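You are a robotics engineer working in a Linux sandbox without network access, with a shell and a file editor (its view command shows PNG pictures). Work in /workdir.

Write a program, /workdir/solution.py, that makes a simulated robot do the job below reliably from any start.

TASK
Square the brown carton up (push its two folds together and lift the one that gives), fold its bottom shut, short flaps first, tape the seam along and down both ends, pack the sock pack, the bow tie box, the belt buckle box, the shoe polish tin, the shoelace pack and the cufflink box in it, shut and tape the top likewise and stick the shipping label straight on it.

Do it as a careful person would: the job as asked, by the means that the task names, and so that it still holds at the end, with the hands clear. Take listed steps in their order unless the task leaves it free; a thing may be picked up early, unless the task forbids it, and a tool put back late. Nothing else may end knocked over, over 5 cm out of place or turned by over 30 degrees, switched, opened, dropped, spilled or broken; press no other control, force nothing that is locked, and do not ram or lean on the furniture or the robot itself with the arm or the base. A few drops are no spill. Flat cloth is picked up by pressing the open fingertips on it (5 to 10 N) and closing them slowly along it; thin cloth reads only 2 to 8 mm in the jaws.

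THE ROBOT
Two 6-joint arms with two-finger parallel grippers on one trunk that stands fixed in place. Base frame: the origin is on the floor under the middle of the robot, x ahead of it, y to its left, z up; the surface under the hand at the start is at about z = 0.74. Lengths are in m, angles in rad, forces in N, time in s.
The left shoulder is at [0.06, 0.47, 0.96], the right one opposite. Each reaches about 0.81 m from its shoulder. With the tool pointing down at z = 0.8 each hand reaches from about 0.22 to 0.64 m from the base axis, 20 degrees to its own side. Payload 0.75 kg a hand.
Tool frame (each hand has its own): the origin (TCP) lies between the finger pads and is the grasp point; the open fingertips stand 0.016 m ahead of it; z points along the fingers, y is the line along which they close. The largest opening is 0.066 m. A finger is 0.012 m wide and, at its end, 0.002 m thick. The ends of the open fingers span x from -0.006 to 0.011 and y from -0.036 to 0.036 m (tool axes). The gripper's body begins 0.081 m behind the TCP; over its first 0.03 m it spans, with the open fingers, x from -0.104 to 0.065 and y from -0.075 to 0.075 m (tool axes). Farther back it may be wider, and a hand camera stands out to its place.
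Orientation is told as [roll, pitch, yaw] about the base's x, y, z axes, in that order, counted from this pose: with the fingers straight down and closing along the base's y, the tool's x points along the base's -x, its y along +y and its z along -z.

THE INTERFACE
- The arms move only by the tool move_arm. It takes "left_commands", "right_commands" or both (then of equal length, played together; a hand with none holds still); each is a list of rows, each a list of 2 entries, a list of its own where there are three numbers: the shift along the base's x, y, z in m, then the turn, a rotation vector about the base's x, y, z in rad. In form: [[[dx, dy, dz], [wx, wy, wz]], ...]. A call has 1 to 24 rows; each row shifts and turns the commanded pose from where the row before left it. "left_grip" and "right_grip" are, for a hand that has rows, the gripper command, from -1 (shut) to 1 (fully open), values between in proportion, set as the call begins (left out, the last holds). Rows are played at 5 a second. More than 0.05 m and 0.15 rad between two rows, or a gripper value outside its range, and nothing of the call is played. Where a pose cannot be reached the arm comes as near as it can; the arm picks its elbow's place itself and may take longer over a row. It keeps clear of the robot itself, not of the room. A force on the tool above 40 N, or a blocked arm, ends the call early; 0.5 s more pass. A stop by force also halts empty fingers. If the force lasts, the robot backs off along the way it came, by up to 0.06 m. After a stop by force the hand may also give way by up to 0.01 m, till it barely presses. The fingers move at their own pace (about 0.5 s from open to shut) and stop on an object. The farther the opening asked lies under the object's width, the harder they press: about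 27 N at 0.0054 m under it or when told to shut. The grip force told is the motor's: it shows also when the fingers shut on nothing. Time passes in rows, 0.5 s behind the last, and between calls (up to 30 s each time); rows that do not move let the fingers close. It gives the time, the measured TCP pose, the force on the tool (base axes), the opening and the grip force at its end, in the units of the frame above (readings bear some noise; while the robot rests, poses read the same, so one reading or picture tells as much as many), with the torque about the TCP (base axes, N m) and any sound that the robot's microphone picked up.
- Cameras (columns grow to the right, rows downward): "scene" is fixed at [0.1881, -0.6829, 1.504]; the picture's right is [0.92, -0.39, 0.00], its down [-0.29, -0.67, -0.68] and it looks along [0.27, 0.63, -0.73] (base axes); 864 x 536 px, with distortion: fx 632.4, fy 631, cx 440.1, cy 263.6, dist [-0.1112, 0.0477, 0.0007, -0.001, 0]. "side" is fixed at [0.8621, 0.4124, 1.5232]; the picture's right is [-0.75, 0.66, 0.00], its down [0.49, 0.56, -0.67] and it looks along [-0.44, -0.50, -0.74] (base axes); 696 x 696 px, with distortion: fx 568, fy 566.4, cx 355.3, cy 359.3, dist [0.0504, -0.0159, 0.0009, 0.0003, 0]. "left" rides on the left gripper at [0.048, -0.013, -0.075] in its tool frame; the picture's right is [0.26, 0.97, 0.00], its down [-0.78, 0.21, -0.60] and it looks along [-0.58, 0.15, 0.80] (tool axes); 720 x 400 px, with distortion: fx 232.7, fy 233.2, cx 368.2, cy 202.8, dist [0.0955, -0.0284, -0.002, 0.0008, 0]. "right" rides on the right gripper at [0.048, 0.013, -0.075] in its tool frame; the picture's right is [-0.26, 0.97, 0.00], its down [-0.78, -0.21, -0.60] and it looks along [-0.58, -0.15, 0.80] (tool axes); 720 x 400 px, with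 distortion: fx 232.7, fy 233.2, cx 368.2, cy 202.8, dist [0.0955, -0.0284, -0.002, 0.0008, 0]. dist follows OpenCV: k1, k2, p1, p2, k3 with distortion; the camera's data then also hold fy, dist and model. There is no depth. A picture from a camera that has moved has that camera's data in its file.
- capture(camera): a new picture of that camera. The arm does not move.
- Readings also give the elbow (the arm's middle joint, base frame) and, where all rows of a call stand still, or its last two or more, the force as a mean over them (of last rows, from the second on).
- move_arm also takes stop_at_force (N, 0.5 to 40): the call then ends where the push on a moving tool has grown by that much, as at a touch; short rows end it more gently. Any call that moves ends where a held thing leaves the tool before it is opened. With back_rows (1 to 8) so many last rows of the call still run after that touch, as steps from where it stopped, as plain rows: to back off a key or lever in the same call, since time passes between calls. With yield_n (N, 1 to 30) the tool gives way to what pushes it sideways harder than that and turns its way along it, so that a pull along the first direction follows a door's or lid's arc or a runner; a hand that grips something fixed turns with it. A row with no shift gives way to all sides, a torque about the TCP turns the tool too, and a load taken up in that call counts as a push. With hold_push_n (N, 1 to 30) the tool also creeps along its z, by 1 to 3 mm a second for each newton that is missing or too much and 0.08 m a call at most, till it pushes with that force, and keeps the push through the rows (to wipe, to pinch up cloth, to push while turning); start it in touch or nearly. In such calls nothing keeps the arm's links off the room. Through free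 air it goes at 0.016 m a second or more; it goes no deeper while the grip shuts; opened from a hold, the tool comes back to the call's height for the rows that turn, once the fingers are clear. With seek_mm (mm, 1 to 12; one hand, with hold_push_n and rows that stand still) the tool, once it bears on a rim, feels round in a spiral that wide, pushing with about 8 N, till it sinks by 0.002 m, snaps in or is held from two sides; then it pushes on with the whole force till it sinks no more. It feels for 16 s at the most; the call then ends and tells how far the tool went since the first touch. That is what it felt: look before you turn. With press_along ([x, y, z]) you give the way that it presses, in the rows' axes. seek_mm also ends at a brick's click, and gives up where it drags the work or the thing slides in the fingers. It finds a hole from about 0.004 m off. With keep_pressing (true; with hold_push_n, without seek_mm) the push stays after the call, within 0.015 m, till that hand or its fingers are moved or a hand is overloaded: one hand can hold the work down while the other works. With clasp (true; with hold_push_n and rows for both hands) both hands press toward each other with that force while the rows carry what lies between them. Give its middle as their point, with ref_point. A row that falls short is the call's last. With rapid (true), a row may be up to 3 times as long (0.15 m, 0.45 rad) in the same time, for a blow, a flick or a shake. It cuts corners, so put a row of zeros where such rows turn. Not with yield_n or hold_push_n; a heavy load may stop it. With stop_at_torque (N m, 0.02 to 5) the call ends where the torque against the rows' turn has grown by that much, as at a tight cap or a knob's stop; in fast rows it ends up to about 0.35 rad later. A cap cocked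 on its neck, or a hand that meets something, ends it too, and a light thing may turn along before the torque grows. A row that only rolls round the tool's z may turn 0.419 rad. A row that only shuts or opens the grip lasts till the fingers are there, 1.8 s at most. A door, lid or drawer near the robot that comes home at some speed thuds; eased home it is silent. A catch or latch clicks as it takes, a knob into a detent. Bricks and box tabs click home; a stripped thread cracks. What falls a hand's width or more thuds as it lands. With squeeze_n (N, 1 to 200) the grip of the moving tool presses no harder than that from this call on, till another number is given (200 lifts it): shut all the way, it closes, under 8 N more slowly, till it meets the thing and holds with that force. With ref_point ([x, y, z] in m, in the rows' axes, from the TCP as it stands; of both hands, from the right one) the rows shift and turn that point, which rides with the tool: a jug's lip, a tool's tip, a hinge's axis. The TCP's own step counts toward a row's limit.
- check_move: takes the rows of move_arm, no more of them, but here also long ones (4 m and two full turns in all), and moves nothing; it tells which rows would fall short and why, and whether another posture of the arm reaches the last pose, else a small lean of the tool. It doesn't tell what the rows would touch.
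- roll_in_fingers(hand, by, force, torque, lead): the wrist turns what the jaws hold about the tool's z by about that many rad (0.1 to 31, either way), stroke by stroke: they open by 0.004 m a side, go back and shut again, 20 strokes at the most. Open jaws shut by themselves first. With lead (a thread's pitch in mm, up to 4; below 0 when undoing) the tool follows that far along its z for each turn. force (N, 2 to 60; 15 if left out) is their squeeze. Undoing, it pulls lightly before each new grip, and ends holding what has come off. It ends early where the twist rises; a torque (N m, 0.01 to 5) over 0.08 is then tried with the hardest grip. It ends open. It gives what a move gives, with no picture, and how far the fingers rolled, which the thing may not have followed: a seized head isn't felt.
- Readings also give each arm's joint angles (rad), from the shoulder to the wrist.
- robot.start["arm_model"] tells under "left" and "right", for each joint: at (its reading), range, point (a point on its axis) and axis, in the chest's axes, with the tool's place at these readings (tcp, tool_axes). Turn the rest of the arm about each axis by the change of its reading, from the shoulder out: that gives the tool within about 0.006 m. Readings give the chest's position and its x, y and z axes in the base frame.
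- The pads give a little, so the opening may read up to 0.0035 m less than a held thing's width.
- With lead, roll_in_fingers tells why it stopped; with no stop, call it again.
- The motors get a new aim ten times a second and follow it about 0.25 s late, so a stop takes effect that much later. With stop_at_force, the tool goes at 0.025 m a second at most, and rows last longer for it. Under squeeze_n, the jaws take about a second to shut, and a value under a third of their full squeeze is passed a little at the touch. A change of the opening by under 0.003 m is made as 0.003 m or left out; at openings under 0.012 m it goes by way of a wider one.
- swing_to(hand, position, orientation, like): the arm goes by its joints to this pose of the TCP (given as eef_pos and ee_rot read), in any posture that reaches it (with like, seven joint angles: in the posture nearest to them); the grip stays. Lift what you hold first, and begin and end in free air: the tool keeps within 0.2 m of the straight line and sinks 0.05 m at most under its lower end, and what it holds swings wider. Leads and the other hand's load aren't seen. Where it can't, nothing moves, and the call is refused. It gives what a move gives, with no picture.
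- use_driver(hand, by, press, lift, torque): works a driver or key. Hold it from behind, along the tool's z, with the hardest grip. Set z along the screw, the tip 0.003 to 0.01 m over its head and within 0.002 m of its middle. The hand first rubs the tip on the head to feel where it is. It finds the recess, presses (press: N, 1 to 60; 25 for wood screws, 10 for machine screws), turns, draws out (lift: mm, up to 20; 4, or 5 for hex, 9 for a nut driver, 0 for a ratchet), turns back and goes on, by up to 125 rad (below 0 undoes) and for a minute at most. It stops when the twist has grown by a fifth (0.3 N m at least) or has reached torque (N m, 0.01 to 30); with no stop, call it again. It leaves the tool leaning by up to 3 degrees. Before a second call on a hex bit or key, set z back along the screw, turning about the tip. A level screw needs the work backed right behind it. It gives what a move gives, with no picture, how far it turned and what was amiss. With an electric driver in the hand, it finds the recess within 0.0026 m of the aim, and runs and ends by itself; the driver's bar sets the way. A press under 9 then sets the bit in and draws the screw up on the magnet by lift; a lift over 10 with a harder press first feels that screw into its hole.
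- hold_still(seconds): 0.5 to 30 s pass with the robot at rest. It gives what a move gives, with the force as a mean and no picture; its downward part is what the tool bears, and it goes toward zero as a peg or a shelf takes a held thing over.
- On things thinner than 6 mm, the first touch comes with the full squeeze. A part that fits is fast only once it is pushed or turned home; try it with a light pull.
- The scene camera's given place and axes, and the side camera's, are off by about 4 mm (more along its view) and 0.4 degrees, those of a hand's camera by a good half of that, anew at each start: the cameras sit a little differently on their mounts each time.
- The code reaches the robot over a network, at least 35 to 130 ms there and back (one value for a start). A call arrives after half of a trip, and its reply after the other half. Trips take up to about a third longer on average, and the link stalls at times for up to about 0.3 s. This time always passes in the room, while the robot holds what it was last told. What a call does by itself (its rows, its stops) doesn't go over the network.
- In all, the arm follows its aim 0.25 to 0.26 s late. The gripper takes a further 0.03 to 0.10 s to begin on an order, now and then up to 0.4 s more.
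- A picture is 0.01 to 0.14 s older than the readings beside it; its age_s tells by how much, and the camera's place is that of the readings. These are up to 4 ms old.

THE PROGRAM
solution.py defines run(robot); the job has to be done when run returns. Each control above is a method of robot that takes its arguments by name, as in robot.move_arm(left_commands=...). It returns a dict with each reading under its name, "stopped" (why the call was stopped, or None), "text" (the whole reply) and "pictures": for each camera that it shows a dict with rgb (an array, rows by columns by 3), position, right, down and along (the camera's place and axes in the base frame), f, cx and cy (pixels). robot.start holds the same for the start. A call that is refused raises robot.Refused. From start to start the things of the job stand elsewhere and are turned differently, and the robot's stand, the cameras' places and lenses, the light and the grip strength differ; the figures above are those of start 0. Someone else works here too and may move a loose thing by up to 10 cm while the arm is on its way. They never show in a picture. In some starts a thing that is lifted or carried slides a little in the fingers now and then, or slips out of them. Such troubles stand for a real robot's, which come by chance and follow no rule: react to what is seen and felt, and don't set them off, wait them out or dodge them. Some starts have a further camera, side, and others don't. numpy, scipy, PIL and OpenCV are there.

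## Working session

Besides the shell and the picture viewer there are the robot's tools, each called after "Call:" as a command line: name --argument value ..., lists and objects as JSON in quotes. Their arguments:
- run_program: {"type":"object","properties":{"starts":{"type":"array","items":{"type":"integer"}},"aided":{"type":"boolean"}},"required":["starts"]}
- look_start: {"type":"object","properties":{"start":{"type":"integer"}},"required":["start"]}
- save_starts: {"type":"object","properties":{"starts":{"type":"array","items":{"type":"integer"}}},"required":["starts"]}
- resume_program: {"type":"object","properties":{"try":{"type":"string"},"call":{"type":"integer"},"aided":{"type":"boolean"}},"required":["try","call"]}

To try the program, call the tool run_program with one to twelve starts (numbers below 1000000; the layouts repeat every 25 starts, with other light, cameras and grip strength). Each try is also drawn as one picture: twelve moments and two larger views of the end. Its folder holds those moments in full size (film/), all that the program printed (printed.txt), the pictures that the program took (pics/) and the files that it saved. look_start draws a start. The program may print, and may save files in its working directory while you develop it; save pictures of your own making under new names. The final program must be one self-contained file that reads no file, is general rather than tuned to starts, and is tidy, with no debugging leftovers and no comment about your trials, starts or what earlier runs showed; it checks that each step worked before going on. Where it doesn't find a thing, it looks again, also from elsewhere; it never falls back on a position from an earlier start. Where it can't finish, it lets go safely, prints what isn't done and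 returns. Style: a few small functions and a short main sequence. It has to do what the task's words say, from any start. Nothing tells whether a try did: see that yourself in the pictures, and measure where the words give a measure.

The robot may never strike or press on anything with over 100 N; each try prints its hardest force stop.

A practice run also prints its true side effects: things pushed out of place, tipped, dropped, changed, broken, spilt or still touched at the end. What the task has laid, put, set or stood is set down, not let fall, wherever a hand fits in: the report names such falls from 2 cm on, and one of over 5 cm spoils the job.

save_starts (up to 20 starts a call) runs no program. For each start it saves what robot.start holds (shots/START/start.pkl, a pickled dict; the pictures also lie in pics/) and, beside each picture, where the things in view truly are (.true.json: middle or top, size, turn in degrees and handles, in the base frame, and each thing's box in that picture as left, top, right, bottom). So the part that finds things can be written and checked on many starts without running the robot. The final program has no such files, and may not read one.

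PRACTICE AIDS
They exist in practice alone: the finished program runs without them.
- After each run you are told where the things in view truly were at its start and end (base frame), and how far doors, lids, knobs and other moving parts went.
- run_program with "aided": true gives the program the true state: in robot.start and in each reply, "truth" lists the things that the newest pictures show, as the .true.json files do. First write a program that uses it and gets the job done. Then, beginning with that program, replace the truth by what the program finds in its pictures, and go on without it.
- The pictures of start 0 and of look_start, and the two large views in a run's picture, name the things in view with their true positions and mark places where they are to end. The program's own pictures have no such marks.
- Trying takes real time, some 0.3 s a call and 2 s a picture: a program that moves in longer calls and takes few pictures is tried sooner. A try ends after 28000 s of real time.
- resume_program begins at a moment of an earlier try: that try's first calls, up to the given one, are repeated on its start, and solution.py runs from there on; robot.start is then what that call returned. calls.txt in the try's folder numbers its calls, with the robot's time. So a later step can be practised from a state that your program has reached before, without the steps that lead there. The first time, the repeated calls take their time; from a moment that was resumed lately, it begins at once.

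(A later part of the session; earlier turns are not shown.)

```bash
cd /workdir; cat src/f_survey.py src/g_goods.py
```

```text
SECTION='Finding one\'s bearings'
ARM_SIGMA=np.array([.015,.015,.015,.05,.05,.04]+[.008]*6+[.002]*3+[.004]*3); SCENE_SIGMA=np.array([.005]*3+[.006]*3)
ALL_ROUND=[(0.10,0,0.33,0),(0.12,0.1,0.28,1.3),(0.22,0.12,0.24,0.3),(0.26,0,0.22,0),(0.22,-0.12,0.24,-0.3),(0.12,-0.1,0.28,-1.3),(0,0,0.27,-2.2)]
SPYING=[(0.04,0.06,0.32,0),(0.06,-0.06,0.32,1.2)]
GRID=np.moveaxis(np.mgrid[0.2:0.699:0.005,-0.7:0.699:0.005,TABLE+0.002:TABLE+0.1:0.02],0,-1)
class Job:
    """The robot and what it knows about the table."""
    def __init__(s,robot):
        s.rig=Rig(robot); s.box=None; s.gun=None; s.label=None; s.goods=[]; s.packed=[]; s.carried=None; s.clutter=[]
    def around(s,*but):
        """Everything on the table as solids, but for some things."""
        things=[thing for thing in (s.gun,s.label,*s.goods) if thing and thing.place is not None and thing not in but]
        return s.clutter+[solid for thing in things for solid in thing.solids()]+(s.box.boards() if s.box and s.box not in but else [])
    def large(s,but):
        """The solids that may hide a thing or be taken for it."""
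        return s.box.boards()+[solid for thing in (s.gun,s.label) if thing.place is not None and thing is not but for solid in thing.solids()]
    def look_at_box(s,corner_range=4,flap_range=10,hands=SIDE,or_else=()):
        """Find the carton again, if need be from more sides, as it is thought to be or else in one of some other states."""
        target=spot(s.box.place,s.box.rim()*0.7 if s.box.upright else 0.08*np.sin(s.box.corner)); views=[]; boxes=[s.box,*or_else]
        for stands in ([(0.27,0.12,0.25,0),(0.27,-0.12,0.25,0)],[(0.18,0,0.33,0),(0.35,0,0.2,0)]):
            for hand in hands: views+=look(s.rig,s.rig.arms[hand],target,stands,s.around()); s.park(s.rig.arms[hand])
            views.append(s.rig.shoot('scene')); scores=[box.find(views,corner_range,flap_range) for box in boxes]
            if any(scores): s.box=boxes[np.argmax(scores)]; return
            corner_range*=3; flap_range*=2
        raise Trouble('the carton does not look as it should')
    def box_moved(s):
        """Whether the carton, seen from where the hands are, has been moved since it was last looked at."""
        box=copy.deepcopy(s.box); found=box.find([s.rig.shoot(name) for name in ('scene',*SIDE)],0.1,0.1)
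        return found and norm((box.place-s.box.place)*[1,1,0.15])>0.012
    def look_for(s,thing,arm,from_above=False):
        """Find a thing again from where the hand is, and failing that from further places; tells how far it has moved."""
        before=thing.place; views=look(s.rig,arm,spot(before,thing.patch[1]),SPYING,s.around()) if from_above else [s.rig.shoot(arm.name)]; views.append(s.rig.shoot('scene'))
        for k,shift in enumerate(((0,0),(0,0.15),(0,-0.15),(-0.1,0),(0.1,0),(0,0.3),(0,-0.3),(0,0))):
            if thing.find(views,s.large(thing),s.edge,0.14 if k<2 else 1): return norm(thing.place[:2]-before[:2])+(k>0)
            views+=look(s.rig,arm,spot(before[:2]+shift),SPYING,s.around())
        raise Trouble(f'the {thing.name} is lost')
    def park(s,*arms):
        for arm in arms or s.rig.arms.values(): travel(s.rig,arm,PARK,s.around())
def find_flat(views):
    """The flat carton's rough place."""
    def parts(x): return [(CARD,[corners((spot(x,0.005),rz(x[2]),[TALL/2+FLAP,(LONG+SHORT)/2,0.001]))])]
    guesses=[(*xy,heading) for view in views for xy in view.blobs(CARD,0,0.02,0.2) for heading in rad([-60,-30,0,30,60,90])]
    place,share=match(views,parts,guesses,[0.02,0.02,0.1])
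    if share<0.5: return None
    return Carton([*place[:2],wrap(place[2],np.pi)],corner=FLAT)
def calibrate(rig,box,views):
    """Find the errors of both arms and of the cameras, and the flat carton's place, from its outline in all the views."""
    share_of={'left':slice(3,21),'right':slice(21,39),'scene':slice(39,45)}
    def model(x): return box.boards(np.r_[x[:3],FLAT,np.zeros(4)]),[view.correct(x[share_of[view.name]]) for view in views]
    x,share=fit_outline(np.r_[box.place,np.zeros(42)],np.r_[0.02,0.02,0.05,ARM_SIGMA,ARM_SIGMA,SCENE_SIGMA],model,(35,20,8,4,3))
    if share>0.6: box.place=x[:3]; rig.left.errors,rig.right.errors,rig.scene_errors=(x[part] for part in share_of.values())
    return share>0.6
def get_bearings(job):
    rig=job.rig; views=[View(rig,name,rig.reply['pictures'][name]) for name in ('scene',*SIDE)]; job.park()
    for attempt in range(3):
        views+=[rig.shoot('scene')]; box=find_flat(views); middle=spot(box.place if box else (0.45,0.15-0.3*attempt)); views=[]
        for arm in (rig.right,rig.left): views+=look(rig,arm,middle,ALL_ROUND,[]); job.park(arm)
        views+=[rig.shoot('scene')]
        if box and calibrate(rig,box,views): job.box=box; return views
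    raise Trouble('the flat carton was not found')
def look_over(job):
    rig=job.rig; views=[]
    for arm,targets in ((rig.right,[(0.5,-0.55)]),(rig.left,[(0.38,0),(0.58,0.05),(0.58,0.25),(0.38,0.2),(0.38,0.4),(0.58,0.45)])):
        for target in targets: views+=look(rig,arm,spot(target),SPYING,job.around())
        job.park(arm)
    return views
def survey(job):
    views=get_bearings(job); views+=look_over(job); take_stock(job,views)
def take_stock(job,views):
    heights=carve(views); job.edge=GRID[np.argmax((heights[:,40:-40]==0).mean(1)>0.3),0,0,0]; job.gun,job.label,job.goods=Gun(),Label(),shopping_list()
    for thing in (job.gun,job.label,*job.goods):
        if not thing.find(views,job.large(thing),job.edge): raise Trouble(f'the {thing.name} was not found')
    map_clutter(job,heights)
def carve(views):
    """For each spot of the grid, the height up to which no two views show the bare table through it."""
    points=GRID.reshape(-1,3); votes=0
    for view in views:
        _,saturation,value=view.hsv(); votes+=view.sees(points)&(view.sample(((saturation<0.13)&(value>0.6)).astype(np.float32),points)>0.9)
    return 0.02*np.cumprod(votes.reshape(GRID.shape[:3])<2,axis=2).sum(2)
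def map_clutter(job,heights):
    """Whatever else stands on the table, as blocks."""
    floor=GRID[:,:,0].reshape(-1,3); job.clutter=[]; known=stack([(spot(middle),M,half) for middle,M,half in job.around()])
    heights[(gaps(np.column_stack([floor,np.full(len(floor),0.014)]),known).min(1).reshape(heights.shape)<0)|(GRID[:,:,0,0]<job.edge+0.01)]=0
    tiles=(heights*ndimage.binary_opening(heights>0,np.ones((2,2)))).reshape(50,2,140,2).max((1,3))
    while tiles.any():
        i,j=np.argwhere(tiles)[0]; height=tiles[i,j]; wide=np.argmin(np.append(tiles[i,j:]==height,False)); deep=np.argmin(np.append((tiles[i:,j:j+wide]==height).all(1),False))
        low=np.array([0.1975+0.01*i,-0.7025+0.01*j,TABLE]); job.clutter.append(block(low,low+[0.01*deep,0.01*wide,height])); tiles[i:i+deep,j:j+wide]=0
SECTION='Handling the goods'
LEAN=rad(24)
def opening(width): return float(min(1,2*width/0.066-1))
def back_off(pose,far): return pose[0]-pose[1][:,2]*far,pose[1]
def grasp(good,foot,K,lean):
    """Hand pose that holds a good by its upper half; foot is the middle of its underside, K its axes."""
    M=K@ry(-lean)@DOWN; return foot+K@Z*(good.size[2]-0.007)-M@[0.001,0,0.009],M
def gape(good,spin):
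    """The gripper command that clears a good; one that is grasped askew turns as the fingers close."""
    skew=0 if good.round else abs(wrap(spin,np.pi/2)); return opening(good.size[1]/np.cos(skew)+0.022*np.tan(skew)+0.016)
def grasp_room(arm,good,place,spin,lean,stacked): return room_for(arm,grasp(good,spot(place),rz(place[2]+spin),lean),stacked,gape(good,spin))
def grasps(arm,good,place,leans,stacked):
    """Room, spin and lean of the grasps of a good at that place, the roomiest first."""
    spins=np.arange(0,6.28,np.pi/6 if good.round else np.pi/2 if good.size[0]<0.055 else np.pi); most=(0.06-good.size[1])*20
    return sorted([(grasp_room(arm,good,place,spin+skew,lean,stacked)-0.005*abs(lean-LEAN)-0.006*abs(skew),spin+skew,lean)
                   for lean in leans for spin in spins for skew in np.array([0,-0.5,0.5,-1,1])*most],reverse=True)
def slide(rig,arm,start,goal,solids):
    """Press the shut fingertips on the top of something and draw it along; tells whether the arm could do that."""
    stacked=stack(solids); choices=[]
    for lean,roll in rad([(10,80),(20,80),(30,80),(38,80),(30,45),(40,45),(48,45)]):
        for M in [rz(heading)@ry(-lean)@DOWN@rz(side*roll) for heading in np.arange(0,6.28,np.pi/8) for side in (1,-1)]:
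            ends=[poke(point,Z,M) for point in (start,goal)]; choices.append((min(room_for(arm,pose,stacked,-1) for pose in ends)-0.012*abs(lean-0.45),ends))
    for room,(first,last) in sorted(choices,key=lambda choice:-choice[0]):
        if room<-0.006: break
        try: q=posture(arm,[raised(arm,first,0.05),first,last,raised(arm,last,0.05)])
        except Unreachable: continue
        travel(rig,arm,q,solids,-1); rig.steer(**{arm.name:[up(first,0.02),up(first,0.006)]}); points=np.linspace(first[0],last[0],2+int(norm(goal-start)/0.025))
        rig.servo(**{arm.name:[((point,first[1]),-5*Z,Z) for point in [points[0],*points]]}); arm.relax(); rig.go(**{arm.name:[up(last,0.01),raised(arm,last,0.05)]})
        return True
    return False
def free_up(job,arm,good,leans):
    """Slide a good the shortest free way to where it can be grasped; tells whether there is one."""
    solids=job.around(good); stacked=stack(solids); top=spot(good.place,good.size[2]); ways=[rz(heading)@X for heading in np.arange(0,6.28,np.pi/8)]
    for far in np.arange(0.015,0.25,0.015):
        ways=[way for way in ways if job.edge+0.04<(top+way*far)[0]<0.64 and footing(good.solids(good.place+way*far)[0],solids)>0.004]
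        for room,*way in sorted([(grasps(arm,good,good.place+way*far,leans,stacked)[0][0],*way) for way in ways],reverse=True):
            if room<0.004: break
            for hand in job.rig.arms.values():
                if slide(job.rig,hand,top,top+np.array(way)*far,solids): good.place=good.place+np.array(way)*far; job.park(job.rig.right); return True
    return False
def grasp_way(arm,good,spin,lean):
    """From where the hand's camera sees a good, down on to it, and up with it."""
    pose=grasp(good,spot(good.place),rz(good.place[2]+spin),lean); return [back_off(pose,0.09),raised(arm,pose,0.03),pose,raised(arm,pose,0.07)]
def plan_grasp(job,arm,good,leans):
    for room,spin,lean in grasps(arm,good,good.place,leans,stack(job.around(good))):
        if room<-0.003: break
        try: return posture(arm,grasp_way(arm,good,spin,lean)),spin,lean
        except Unreachable: continue
def holding(rig,arm,good): return abs(rig.width(arm)+0.002-good.size[1])<0.009
def take(job,arm,good,leans):
    """Pick a good up from the table; returns the lean of the grasp, or None if other things leave no room for it."""
    rig=job.rig
    for _ in range(8):
        plan=plan_grasp(job,arm,good,leans)
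        if not plan:
            if not free_up(job,arm,good,leans): return None
            job.look_for(good,arm); continue
        q,spin,lean=plan; heading=good.place[2]; wide=gape(good,spin); travel(rig,arm,q,job.around(),wide); moved=job.look_for(good,arm)
        turned=0 if good.round else wrap(good.place[2]-heading,np.pi/2 if good.size[0]<0.055 else np.pi); spin+=heading+turned-good.place[2]
        if moved>0.012 or abs(turned)>0.2: continue
        way=grasp_way(arm,good,spin,lean); rig.steer(**{arm.name:way[1:3]}); rig.settle(arm); rig.grip(arm,-1); arm.relax()
        if holding(rig,arm,good) and rig.go(**{arm.name:way[3]}) and holding(rig,arm,good):
            arm.held=np.array([[*ry(lean)@[x*(good.size[0]/2-0.015),0,good.size[2]/2-0.007]+Z*0.009,0.026] for x in (-1,0,1)]); job.carried=good,way; return lean
        good.take_width(rig.width(arm)+0.002); rig.grip(arm,wide); rig.go(**{arm.name:way[0]}); job.look_for(good,arm)
    raise Trouble(f'the {good.name} could not be picked up')
def set_down(job,arm,good,way):
    """Bring the held good down a way, let it go and come back; tells whether it was held to the end."""
    rig=job.rig; travel(rig,arm,way,job.around(good))
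    held=holding(rig,arm,good); arm.let_go(); job.carried=None
    if held:
        rig.steer(**{arm.name:way[1:]}); held=holding(rig,arm,good); rig.grip(arm,opening(good.size[1]+0.014)); arm.relax(); rig.go(0.02,**{arm.name:way[-2::-1]})
    return held
def put_back(job):
    """Set the carried good down where it was taken from."""
    good,way=job.carried; set_down(job,job.rig.left,good,way[:3])
def area(place,low,high): middle,_,half=block([*low,0],[*high,0.1]); return spot(place)+rz(place[2])@middle,rz(place[2]),half
def free_place(job,arm,good,zone,lean):
    """A place outside the zone at which a good has room, can be grasped again, and leaves room for the fingers at the others."""
    fingers=[area(other.place,[-0.015,-other.size[1]/2-0.012],[0.015,other.size[1]/2+0.012]) for other in job.goods if other is not good and not other.round]
    solids=job.around(good,job.box)+zone+fingers; stacked=stack(job.around(good,job.box)+Carton(BENCH,True,True).boards()); places=[]
    grid=np.mgrid[job.edge+0.035:0.63:0.012,-0.1:0.65:0.012].reshape(2,-1).T
    for xy in grid[gaps(np.array([[*spot(xy,0.003),good.size[1]/2+0.006] for xy in grid]),stack(solids)).min(1)>0]:
        away=np.arctan2(*(xy-shoulder(arm.name)[:2])[::-1])
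        for place in [np.r_[xy,away+turn] for turn in rad([0,-25,25,-50,50,-80,80])]:
            room=min(footing(good.solids(place)[0],solids),0.012)
            if room>0.004: places.append((min(room,*[grasp_room(arm,good,place,0,each,stacked) for each in {lean,LEAN}])-0.02*norm(xy-good.place[:2])-0.002*abs(place[2]-away),place))
    if not places or max(room for room,_ in places)<-0.01: raise Trouble(f'there is no room to put the {good.name} aside')
    return max(places,key=lambda entry:entry[0])[1]
def put_aside(job,good,zone):
    """Move a good out of a zone; tells whether there was room to pick it up."""
    arm=job.rig.left; lean=take(job,arm,good,rad([24,12,36,48]))
    if lean is None: return False
    place=free_place(job,arm,good,zone,lean); pose=grasp(good,spot(place),rz(place[2]),lean)
    if set_down(job,arm,good,[back_off(pose,0.09),raised(arm,pose,0.03),up(pose,0.001)]): good.place=place
    job.look_for(good,arm); job.park(arm); return True
def make_way(job,good,zone):
    """Put a neighbour of a hemmed-in good further off."""
    away=np.arctan2(*(good.place[:2]-shoulder('left')[:2])[::-1]); zone=zone+[area([*good.place[:2],away],[-0.16,-0.08],[0.07,0.08])]
    near=sorted([other for other in job.goods if other is not good and footing(other.solids()[0],zone[-1:])<0],key=lambda other:norm(other.place[:2]-good.place[:2]))
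    if not any(put_aside(job,other,zone) for other in near): raise Trouble(f'there is no room to grasp the {good.name}')
def clear(job,zone):
    """Put aside the goods that lie in a zone or where the carton is worked on, and if possible those that it would hide."""
    left=job.rig.left; zone=zone+[area(BENCH,[-0.11,-0.145],[0.11,0.145]),area(LYING,[-0.155,-0.14],[0.075,0.14])]
    later=stack(job.around(job.box,*job.goods)+Carton(BENCH,True,True).boards())
    for _ in range(16):
        inside=[good for good in job.goods if footing(good.solids()[0],zone)<0]
        hidden=[good for good in job.goods if good not in inside and good.place[1]<0.12 and grasps(left,good,good.place,[LEAN],later)[0][0]<-0.002]
        inside.sort(key=lambda good:-min(grasps(left,good,good.place,[LEAN],stack(job.around(good)))[0][0],0.003)-0.001*good.size[0])
        if any(put_aside(job,good,zone) for good in inside+hidden): continue
        if not inside: return
        make_way(job,inside[0],zone)
    raise Trouble('the goods could not be put out of the way')
def stow_way(arm,box,good,level):
    """The way down on to a good's stack in the middle of the carton, where the short flaps do not sweep."""
    K=rz(box.place[2]); tilted=K@ry(-good.row*good.tilt)@rz(-np.pi/2); edge=spot(box.place,level)+K@X*good.row*(0.036-good.size[1]/2)
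    pose=grasp(good,edge+tilted@Y*good.row*good.size[1]/2,tilted,LEAN); top=box.rim()+FLAP+0.02-level
    return [raised(arm,pose,top),raised(arm,pose,top/2),up(pose,0.025),up(pose,0.002)]
def is_packed(job,good):
    """Whether the left hand's camera, looking down into the carton, finds the good's paint there."""
    rig=job.rig; box=job.box; inside=stack([area(box.place,[-SHORT/2,-LONG/2],[SHORT/2,LONG/2])]); level=stack_level(job,good)+good.size[2]
    for view in look(rig,rig.left,spot(box.place,level),[(0.05,0,0.25,0)],job.around()):
        if any(gaps(np.array([[*spot(xy,0.01),0]]),inside)[0,0]<0 for xy in view.blobs(good.paint,level,good.patch[2],0.012)): return True
    return False
def stack_level(job,good): return 0.009+sum(other.size[2] for other in job.packed if other.row==good.row)
def stow(job,good):
    arm=job.rig.left
    for _ in range(7):
        if take(job,arm,good,[LEAN]) is None: make_way(job,good,[area(job.box.place,[-0.11,-0.145],[0.11,0.145])]); continue
        held=set_down(job,arm,good,stow_way(arm,job.box,good,stack_level(job,good)))
        if held or is_packed(job,good): return
        job.look_for(good,arm)
    raise Trouble(f'the {good.name} could not be packed')
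def pack(job):
    while job.goods: stow(job,job.goods[0]); job.packed.append(job.goods.pop(0))
    job.look_at_box()
```

```bash
cd /workdir; cat src/h_square.py src/i_flaps.py
```

```text
SECTION='Squaring the carton and turning it'
NOTE='Where both hands can work on the upright carton, where it is stood up, and where it is laid down.'
BENCH=np.array([0.385,-0.07,rad(55)]); STOOD=np.array([0.385,-0.15,rad(5)]); LYING=np.array([0.43,-0.08,rad(10)])
def wedge_pose(place,y=0.208,z=-0.001):
    """The shut left hand's pose with its tips at the flat carton's left fold."""
    K=rz(place[2]); M=K@rx(rad(-27))@DOWN; return spot(place)+K@[0,y,z]-M@[0.002,0,0.016],M
def right_fold(angle): return np.array([0,-0.035-SHORT*np.cos(rad(angle)),SHORT*np.sin(rad(angle))])
def crook_pose(place,angle,back=0,lift=0):
    """The open right hand's pose with its outer fingertip at the right fold, when the walls have opened by some degrees."""
    K=rz(place[2]); M=K@rx(rad(np.interp(angle,[100,135],[8,18])))@DOWN
    return spot(place,lift+0.001-0.004*min(angle/60,1))+K@(right_fold(angle)-Y*back)-M@[0.002,-0.033,0.016],M
def opened(box,corner=np.pi/2):
    """The lying carton as it is when its walls have turned to another angle."""
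    return Carton(box.place+rz(box.place[2])@Y*SHORT/2*(np.cos(box.corner)-np.cos(corner)),corner=corner)
def stand_way(box):
    """The right hand's way on to the upper flap of the lying carton, and round with it till the carton stands."""
    half=SHORT/2+BOARD; hinge=np.array([-TALL/2,-np.cos(box.corner)*SHORT/2,half-BOARD/2]); way=[]
    for part in np.linspace(0,1,19):
        tilt=part*np.pi/2; place=box.place+(STOOD-box.place)*min(1,2*part); K=rz(place[2])@ry(tilt); F=K@ry(rad(20)*np.sin(tilt)**2*min(1,9*(1-part)))
        middle=spot(place,half*np.cos(tilt)+(box.rim()-TALL/2)*np.sin(tilt)+0.012*min(10*part,10*(1-part),1)); way.append((middle+K@hinge+F@[-0.05,-0.01,0],F@tool(rz(rad(20))@X,-Z)))
    return [back_off(way[0],0.065)]+way
def can_stand(arm,box,bend):
    try: posture(arm,stand_way(box),lambda path:np.abs(path[:,4]).min()>bend and np.abs(path[:,[3,5]]).max()<3.1-bend)
    except Unreachable: return False
    return True
def can_square(job,place,margin):
    """Whether both hands can work at the folds of the flat carton at a place, and its walls have room to be overbent."""
    fixed=job.around(job.box,*job.goods); left,right=job.rig.left,job.rig.right
    poses=[(left,wedge_pose(place,0.217,0.006),0.556),(right,crook_pose(place,0,0.012,0.008),0.565),(right,crook_pose(place,135),0.565)]
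    if place[0]<0.35+margin or any(norm(p-M[:,2]*WRIST-shoulder(arm.name))>far-margin for arm,(p,M),far in poses): return False
    if footing(area(place,[-0.14,-0.195],[0.14,0.275]),fixed)<margin or any(room_for(arm,pose,stack(fixed),SIDE[arm.name])<margin/2-0.002 for arm,pose,_ in poses): return False
    return can_stand(right,opened(Carton(place,corner=FLAT)),0.22+5*margin)
def squaring_place(job,place):
    """The flat carton's place if it can be squared there, or else the nearest one where it can."""
    if can_square(job,place,0): return place
    shifts=np.mgrid[-0.2:0.11:0.01,-0.1:0.25:0.01,-0.6:0.61:0.05].reshape(3,-1).T
    for shift in shifts[np.argsort(norm(shifts*[1,1,0.15]))]:
        if can_square(job,place+shift,0.012): return place+shift
    raise Trouble('there is no room to square the carton')
def make_room(job):
    """Put the goods out of the way and draw the flat carton to where it can be squared."""
    box=job.box; here=opened(box,0).place; goal=squaring_place(job,here); zone=[area(place,[-0.145,-0.205],[0.145,0.215]) for place in np.linspace(here,goal,4)]
    zone+=[area(goal,[-0.145,0],[0.145,0.25]),area(goal,[-0.04,0],[0.04,0.285])]
    clear(job,zone+[area(STOOD,[-0.11,-0.14],[0.11,0.14])])
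    for _ in range(8):
        here=opened(box,0).place; pulls=[[spot(place,0.011)+rz(place[2])@Y*0.135*end for place in (here,goal)] for end in (1,-1)]
        start,end=max(pulls,key=lambda pull:norm(pull[1]-pull[0])+5*(pull[1]-pull[0])@(pull[0]-spot(here,0.011))*(norm(pull[1]-pull[0])>0.012))
        if norm(end-start)<0.02 and can_square(job,here,0): return
        if not slide(job.rig,job.rig.right,start,end,job.around(box)): break
        box.place[:2]+=(end-start)[:2]/2; job.look_at_box(0.1+20*(box.corner>rad(5)),0.1,['right'])
    raise Trouble('the flat carton could not be drawn into reach')
def bring_to_folds(job,place,angle,poke_height):
    rig=job.rig; left,right=rig.left,rig.right; near={'left':wedge_pose(place,0.217,0.006),'right':crook_pose(place,angle,0.012,poke_height+0.001)}
    travel(rig,left,[raised(left,near['left'],0.08),near['left']],job.around(),-1)
    travel(rig,right,[raised(right,near['right'],0.06),near['right']]+[crook_pose(place,each) for each in np.linspace(angle,135,10)],job.around(),1)
    if job.box_moved(): return False
    rig.go(**near); rig.settle(left,right,within=0.001); rig.go(0.005,left=wedge_pose(place),right=crook_pose(place,angle,0,poke_height-0.001)); left.way[:]=0
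    return True
def push_open(job,poke_height):
    """Push the two folds together, follow the right one up and over, and bend the walls so far that they spring back square."""
    rig=job.rig; left,right=rig.left,rig.right; place=opened(job.box,0).place; K=rz(place[2]); wedge=wedge_pose(place); start=np.degrees(job.box.corner)*(job.box.corner>rad(8))
    def arc(*angles): return [crook_pose(place,angle) for angle in angles]
    if not bring_to_folds(job,place,start,poke_height): return
    for force,angle in [step for step in ((10,2),(22,2),(22,5),(22,10),(16,20),(10,35),(6,50),(4,65),(3,74)) if step[1]>start]:
        right.push=force*K@unit(0.205*Y-right_fold(angle)); left.push=-0.9*right.push*[1,1,0]-Z
        if not rig.go(0.01,left=[wedge]*3,right=crook_pose(place,angle,0,(poke_height-0.007)*(angle<15))): break
    else:
        right.push=K@[0,6,-11]; rig.go(0.01,right=arc(*[max(start,77)]*3)); left.relax()
        rig.go(left=[up(wedge,0.002),wedge_pose(place,0.255,0.1),raised(left,wedge_pose(place,0.33,0.17),0)]); job.park(left)
        for push,angles in (([0,3,-12],(84,90)),([0,2,-5],(100,110,115)),([0,2,-5],(125,135))): right.push=K@push; rig.go(0.01,right=arc(*angles))
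        rig.wait(20); rig.go(0.01,right=arc(130,120,110,100,90)); job.box=opened(job.box)
    left.relax(); right.relax(); p,M=right.pose(); rig.go(0.01,right=[(p,M),(p+K@[0,-0.04,0.05],M)])
def square(job):
    for poke_height in (0.007,0.007,0.01,0.005,0.008):
        if job.box.corner<rad(30): make_room(job)
        push_open(job,poke_height); job.look_at_box(90,1,or_else=[opened(job.box,corner) for corner in (FLAT,0.8)])
        if job.box.corner>rad(80): return
    raise Trouble('the carton would not open')
def swing_up(job):
    """Pinch the upper flap of the lying carton and swing it upright."""
    rig=job.rig; right=rig.right; lying=job.box; way=stand_way(lying)
    travel(rig,right,way,job.around(),0); rig.go(right=way[1]); rig.settle(right)
    if rig.grip(right,-1)>0.0008: rig.go(right=way[2:]); rig.settle(right,within=0.003); job.box=Carton(STOOD,True,lying.sealed,lying.corner)
    rig.grip(right,0); rig.go(right=raised(right,back_off(right.pose(),0.055),0)); job.look_at_box(8,20,or_else=[lying]*job.box.upright)
def stand_up(job):
    for _ in range(4):
        if not job.box.upright: swing_up(job)
    if not job.box.upright: raise Trouble('the carton could not be stood up')
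def clasp_step(hand,state,gap=0,force=0):
    """Pose, push and normal of a shut hand whose tip presses on an end wall.
    The state is the point midway between the two tips, the carton's heading and how far the hands have rolled with it."""
    K=rz(state[3]); normal=-SIDE[hand]*K@Y; lean,dip,roll=rad([54,65,115] if hand=='left' else [45,35,65]); z=-normal*np.cos(lean)+np.sin(lean)*K@ry(dip+state[4])@X
    return poke(state[:3]+normal*(LONG/2+BOARD+gap),normal,tool(z,np.cross(normal,z))@rz(roll)),-normal*force,normal
def swing_down(job):
    """Lift the carton between two fingertips near one long wall, so that it swings on to the other, and set it down."""
    rig=job.rig; box=job.box; start=np.r_[box.at(np.array([-0.048,0,-0.06]))[0],box.place[2],0]; lifted=start+[0,0,0.05,0,0.25]
    arc=[np.r_[spot(LYING,0.188*np.cos(angle))+rz(LYING[2])@X*(0.188*np.sin(angle)-0.13),LYING[2],0.8] for angle in rad([19,26,33,40,45])]
    way=[*np.linspace(start,lifted,4),*np.linspace(lifted,arc[0]+[-0.02,0,0.022,0,0],7)[1:],*arc]
    for hand,arm in rig.arms.items(): travel(rig,arm,[clasp_step(hand,start,0.035)[0]]+[clasp_step(hand,state)[0] for state in way],job.around(),-1)
    rig.steer(**{hand:[clasp_step(hand,start,gap)[0] for gap in (0.02,0.008,0.004)] for hand in SIDE}); steps=[(start,0,3)]+[(state,0,6) for state in way]
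    rig.servo(left=[clasp_step('left',*step)[:2] for step in steps],right=[clasp_step('right',*step) for step in steps])
    rig.left.relax(); rig.right.relax(); rig.go(0.01,**{hand:clasp_step(hand,way[-1],0.035)[0] for hand in SIDE})
    job.box=Carton(LYING,sealed=True); job.look_at_box(1,20,or_else=[box])
def lay_down(job):
    for _ in range(3):
        if job.box.upright: swing_down(job)
    if job.box.upright: raise Trouble('the carton could not be turned over')
SECTION='Folding the flaps'
NOTE='The force (N) that a fingertip needs to bend a flap.'
CREASE={'long':5.5,'short':4.0}
def on_flap(box,out,angle,M,face=1):
    """Fingertip pose on the flap of the wall that faces `out`, on its outer or inner face, and the way to push it."""
    tilt=rad(angle); normal=face*(np.sin(tilt)*Z+np.cos(tilt)*out); hinge=out*[SHORT+BOARD,LONG+BOARD,0]/2-Z*0.004*abs(out[1])
    point=hinge+np.interp(angle,[0,90,130],[0.064,0.052,0.045])*(np.cos(tilt)*Z-np.sin(tilt)*out)+normal*BOARD/2
    return box.at(*poke(point,normal,M)),-rz(box.place[2])@normal
def flap_step(box,kind,hand,angle,effort=0):
    """Pose and push of one hand while both bend a pair of flaps."""
    def by_angle(*values): return np.interp(angle,[0,90,160],values)
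    if kind=='long': M=attitude(170,-0.7,-0.42) if hand=='left' else attitude(-10,0.55,0.3)
    else: M=attitude(90,0,-by_angle(0.45,0.25,-0.06)) if hand=='left' else attitude(-90,by_angle(0.45,0.1,0),by_angle(0.3,0.25,-0.04))
    pose,way=on_flap(box,-SIDE[hand]*(X if kind=='long' else Y),angle,M); return pose,way*effort*CREASE[kind]
def fold(job,kind,rest,deepest):
    """Bend a pair of flaps from their rest to an angle, a hand on each, and let them spring back."""
    rig=job.rig; box=job.box; first=rest-(25 if kind=='long' else 35); angles=np.r_[rest+np.array([-18,-11,-4,4]),np.linspace(rest+12,deepest,round((deepest-rest)/10))]
    for hand,arm in rig.arms.items():
        way=[flap_step(box,kind,hand,angle)[0] for angle in np.linspace(first,deepest,12)]; travel(rig,arm,[raised(arm,way[0],0.05)]+way,job.around(),1 if (hand,kind)==('left','short') else -1)
    rig.go(**{hand:flap_step(box,kind,hand,first)[0] for hand in SIDE})
    rig.servo(**{hand:[flap_step(box,kind,hand,angle,np.interp(angle-rest,[-4,12,22],[0,0.7,1])) for angle in angles] for hand in SIDE}); rig.wait(4)
    rig.left.relax(); rig.right.relax(); back={hand:[flap_step(box,kind,hand,angle)[0] for angle in np.arange(deepest-12,deepest*0.4,-15)] for hand in SIDE}
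    rig.go(0.012,**{hand:way+[raised(rig.arms[hand],way[-1],0.06)] for hand,way in back.items()}); box.flaps[int(kind=='short')::2]=0.58*deepest
def flap_pinch(box,angle,lift=0):
    """The right hand's pose that pinches the nearer long flap from above."""
    bent=ry(rad(angle)); return box.at(bent@Z*(0.055+lift)-X*(SHORT+BOARD)/2,bent@attitude(-90,0,0.35))
def carry_and_spread(job):
    """Carry the open carton by a flap to where both hands can work on it, and bend its long flaps outward."""
    rig=job.rig; left,right=rig.left,rig.right; box=job.box; there=Carton(BENCH,True,box.sealed); near,far=box.flaps[::2]; shift=BENCH-box.place; shift[2]=wrap(shift[2],np.pi)
    way=[flap_pinch(box,near,0.06),flap_pinch(box,near)]+[up(flap_pinch(Carton(box.place+shift*part,True,box.sealed),near),0.012) for part in np.linspace(0,1,7)]+[flap_pinch(there,near)]
    travel(rig,right,way+[flap_pinch(there,-40)],job.around(),0); rig.go(right=way[1]); rig.settle(right)
    if rig.grip(right,-1)>0.0008:
        rig.go(0.012,right=way[2:]); rig.settle(right); box.place=BENCH.copy()
        def inside(angle): return on_flap(box,X,angle,attitude(-90,-0.3,-0.5),-1)
        travel(rig,left,[raised(left,inside(far+35)[0],0.05)]+[inside(angle)[0] for angle in (far+35,0,-40)],job.around(),-1); rig.go(0.012,left=[inside(far+35)[0],inside(far+15)[0]])
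        steps=list(zip(np.linspace(near,-40,6),np.linspace(far,-40,6),[0,2,3.2,3.7,4.1,4.5]))
        rig.servo(left=[(inside(angle)[0],inside(angle)[1]*force) for _,angle,force in steps],right=[(flap_pinch(box,angle),-inside(0)[1]*force) for angle,_,force in steps])
        left.relax(); right.relax(); rig.go(left=[inside(angle)[0] for angle in (-30,-20,0,15)],right=[flap_pinch(box,angle) for angle in (-32,-25,-21,-21)]); box.flaps[::2]=-18
    rig.grip(right,0); rig.go(left=raised(left,left.pose(),0.05),right=back_off(right.pose(),0.06))
def set_up(job):
    box=job.box; clear(job,[])
    for _ in range(3):
        carry_and_spread(job); job.look_at_box(6,20)
        if norm((box.place-BENCH)*[1,1,0.15])<0.025 and box.flaps[::2].max()<-7: return
    raise Trouble('the carton could not be set up for folding')
def shut_flaps(job):
    """Fold the short flaps, so far that they stay flat, and then the long ones."""
    box=job.box
    for _ in range(3):
        fold(job,'short',0,160); job.look_at_box(6,10); fold(job,'long',box.flaps[::2].min(),90); job.look_at_box(4,60)
        if box.flaps[::2].min()>38: return
        set_up(job)
    raise Trouble('the flaps would not fold shut')
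```

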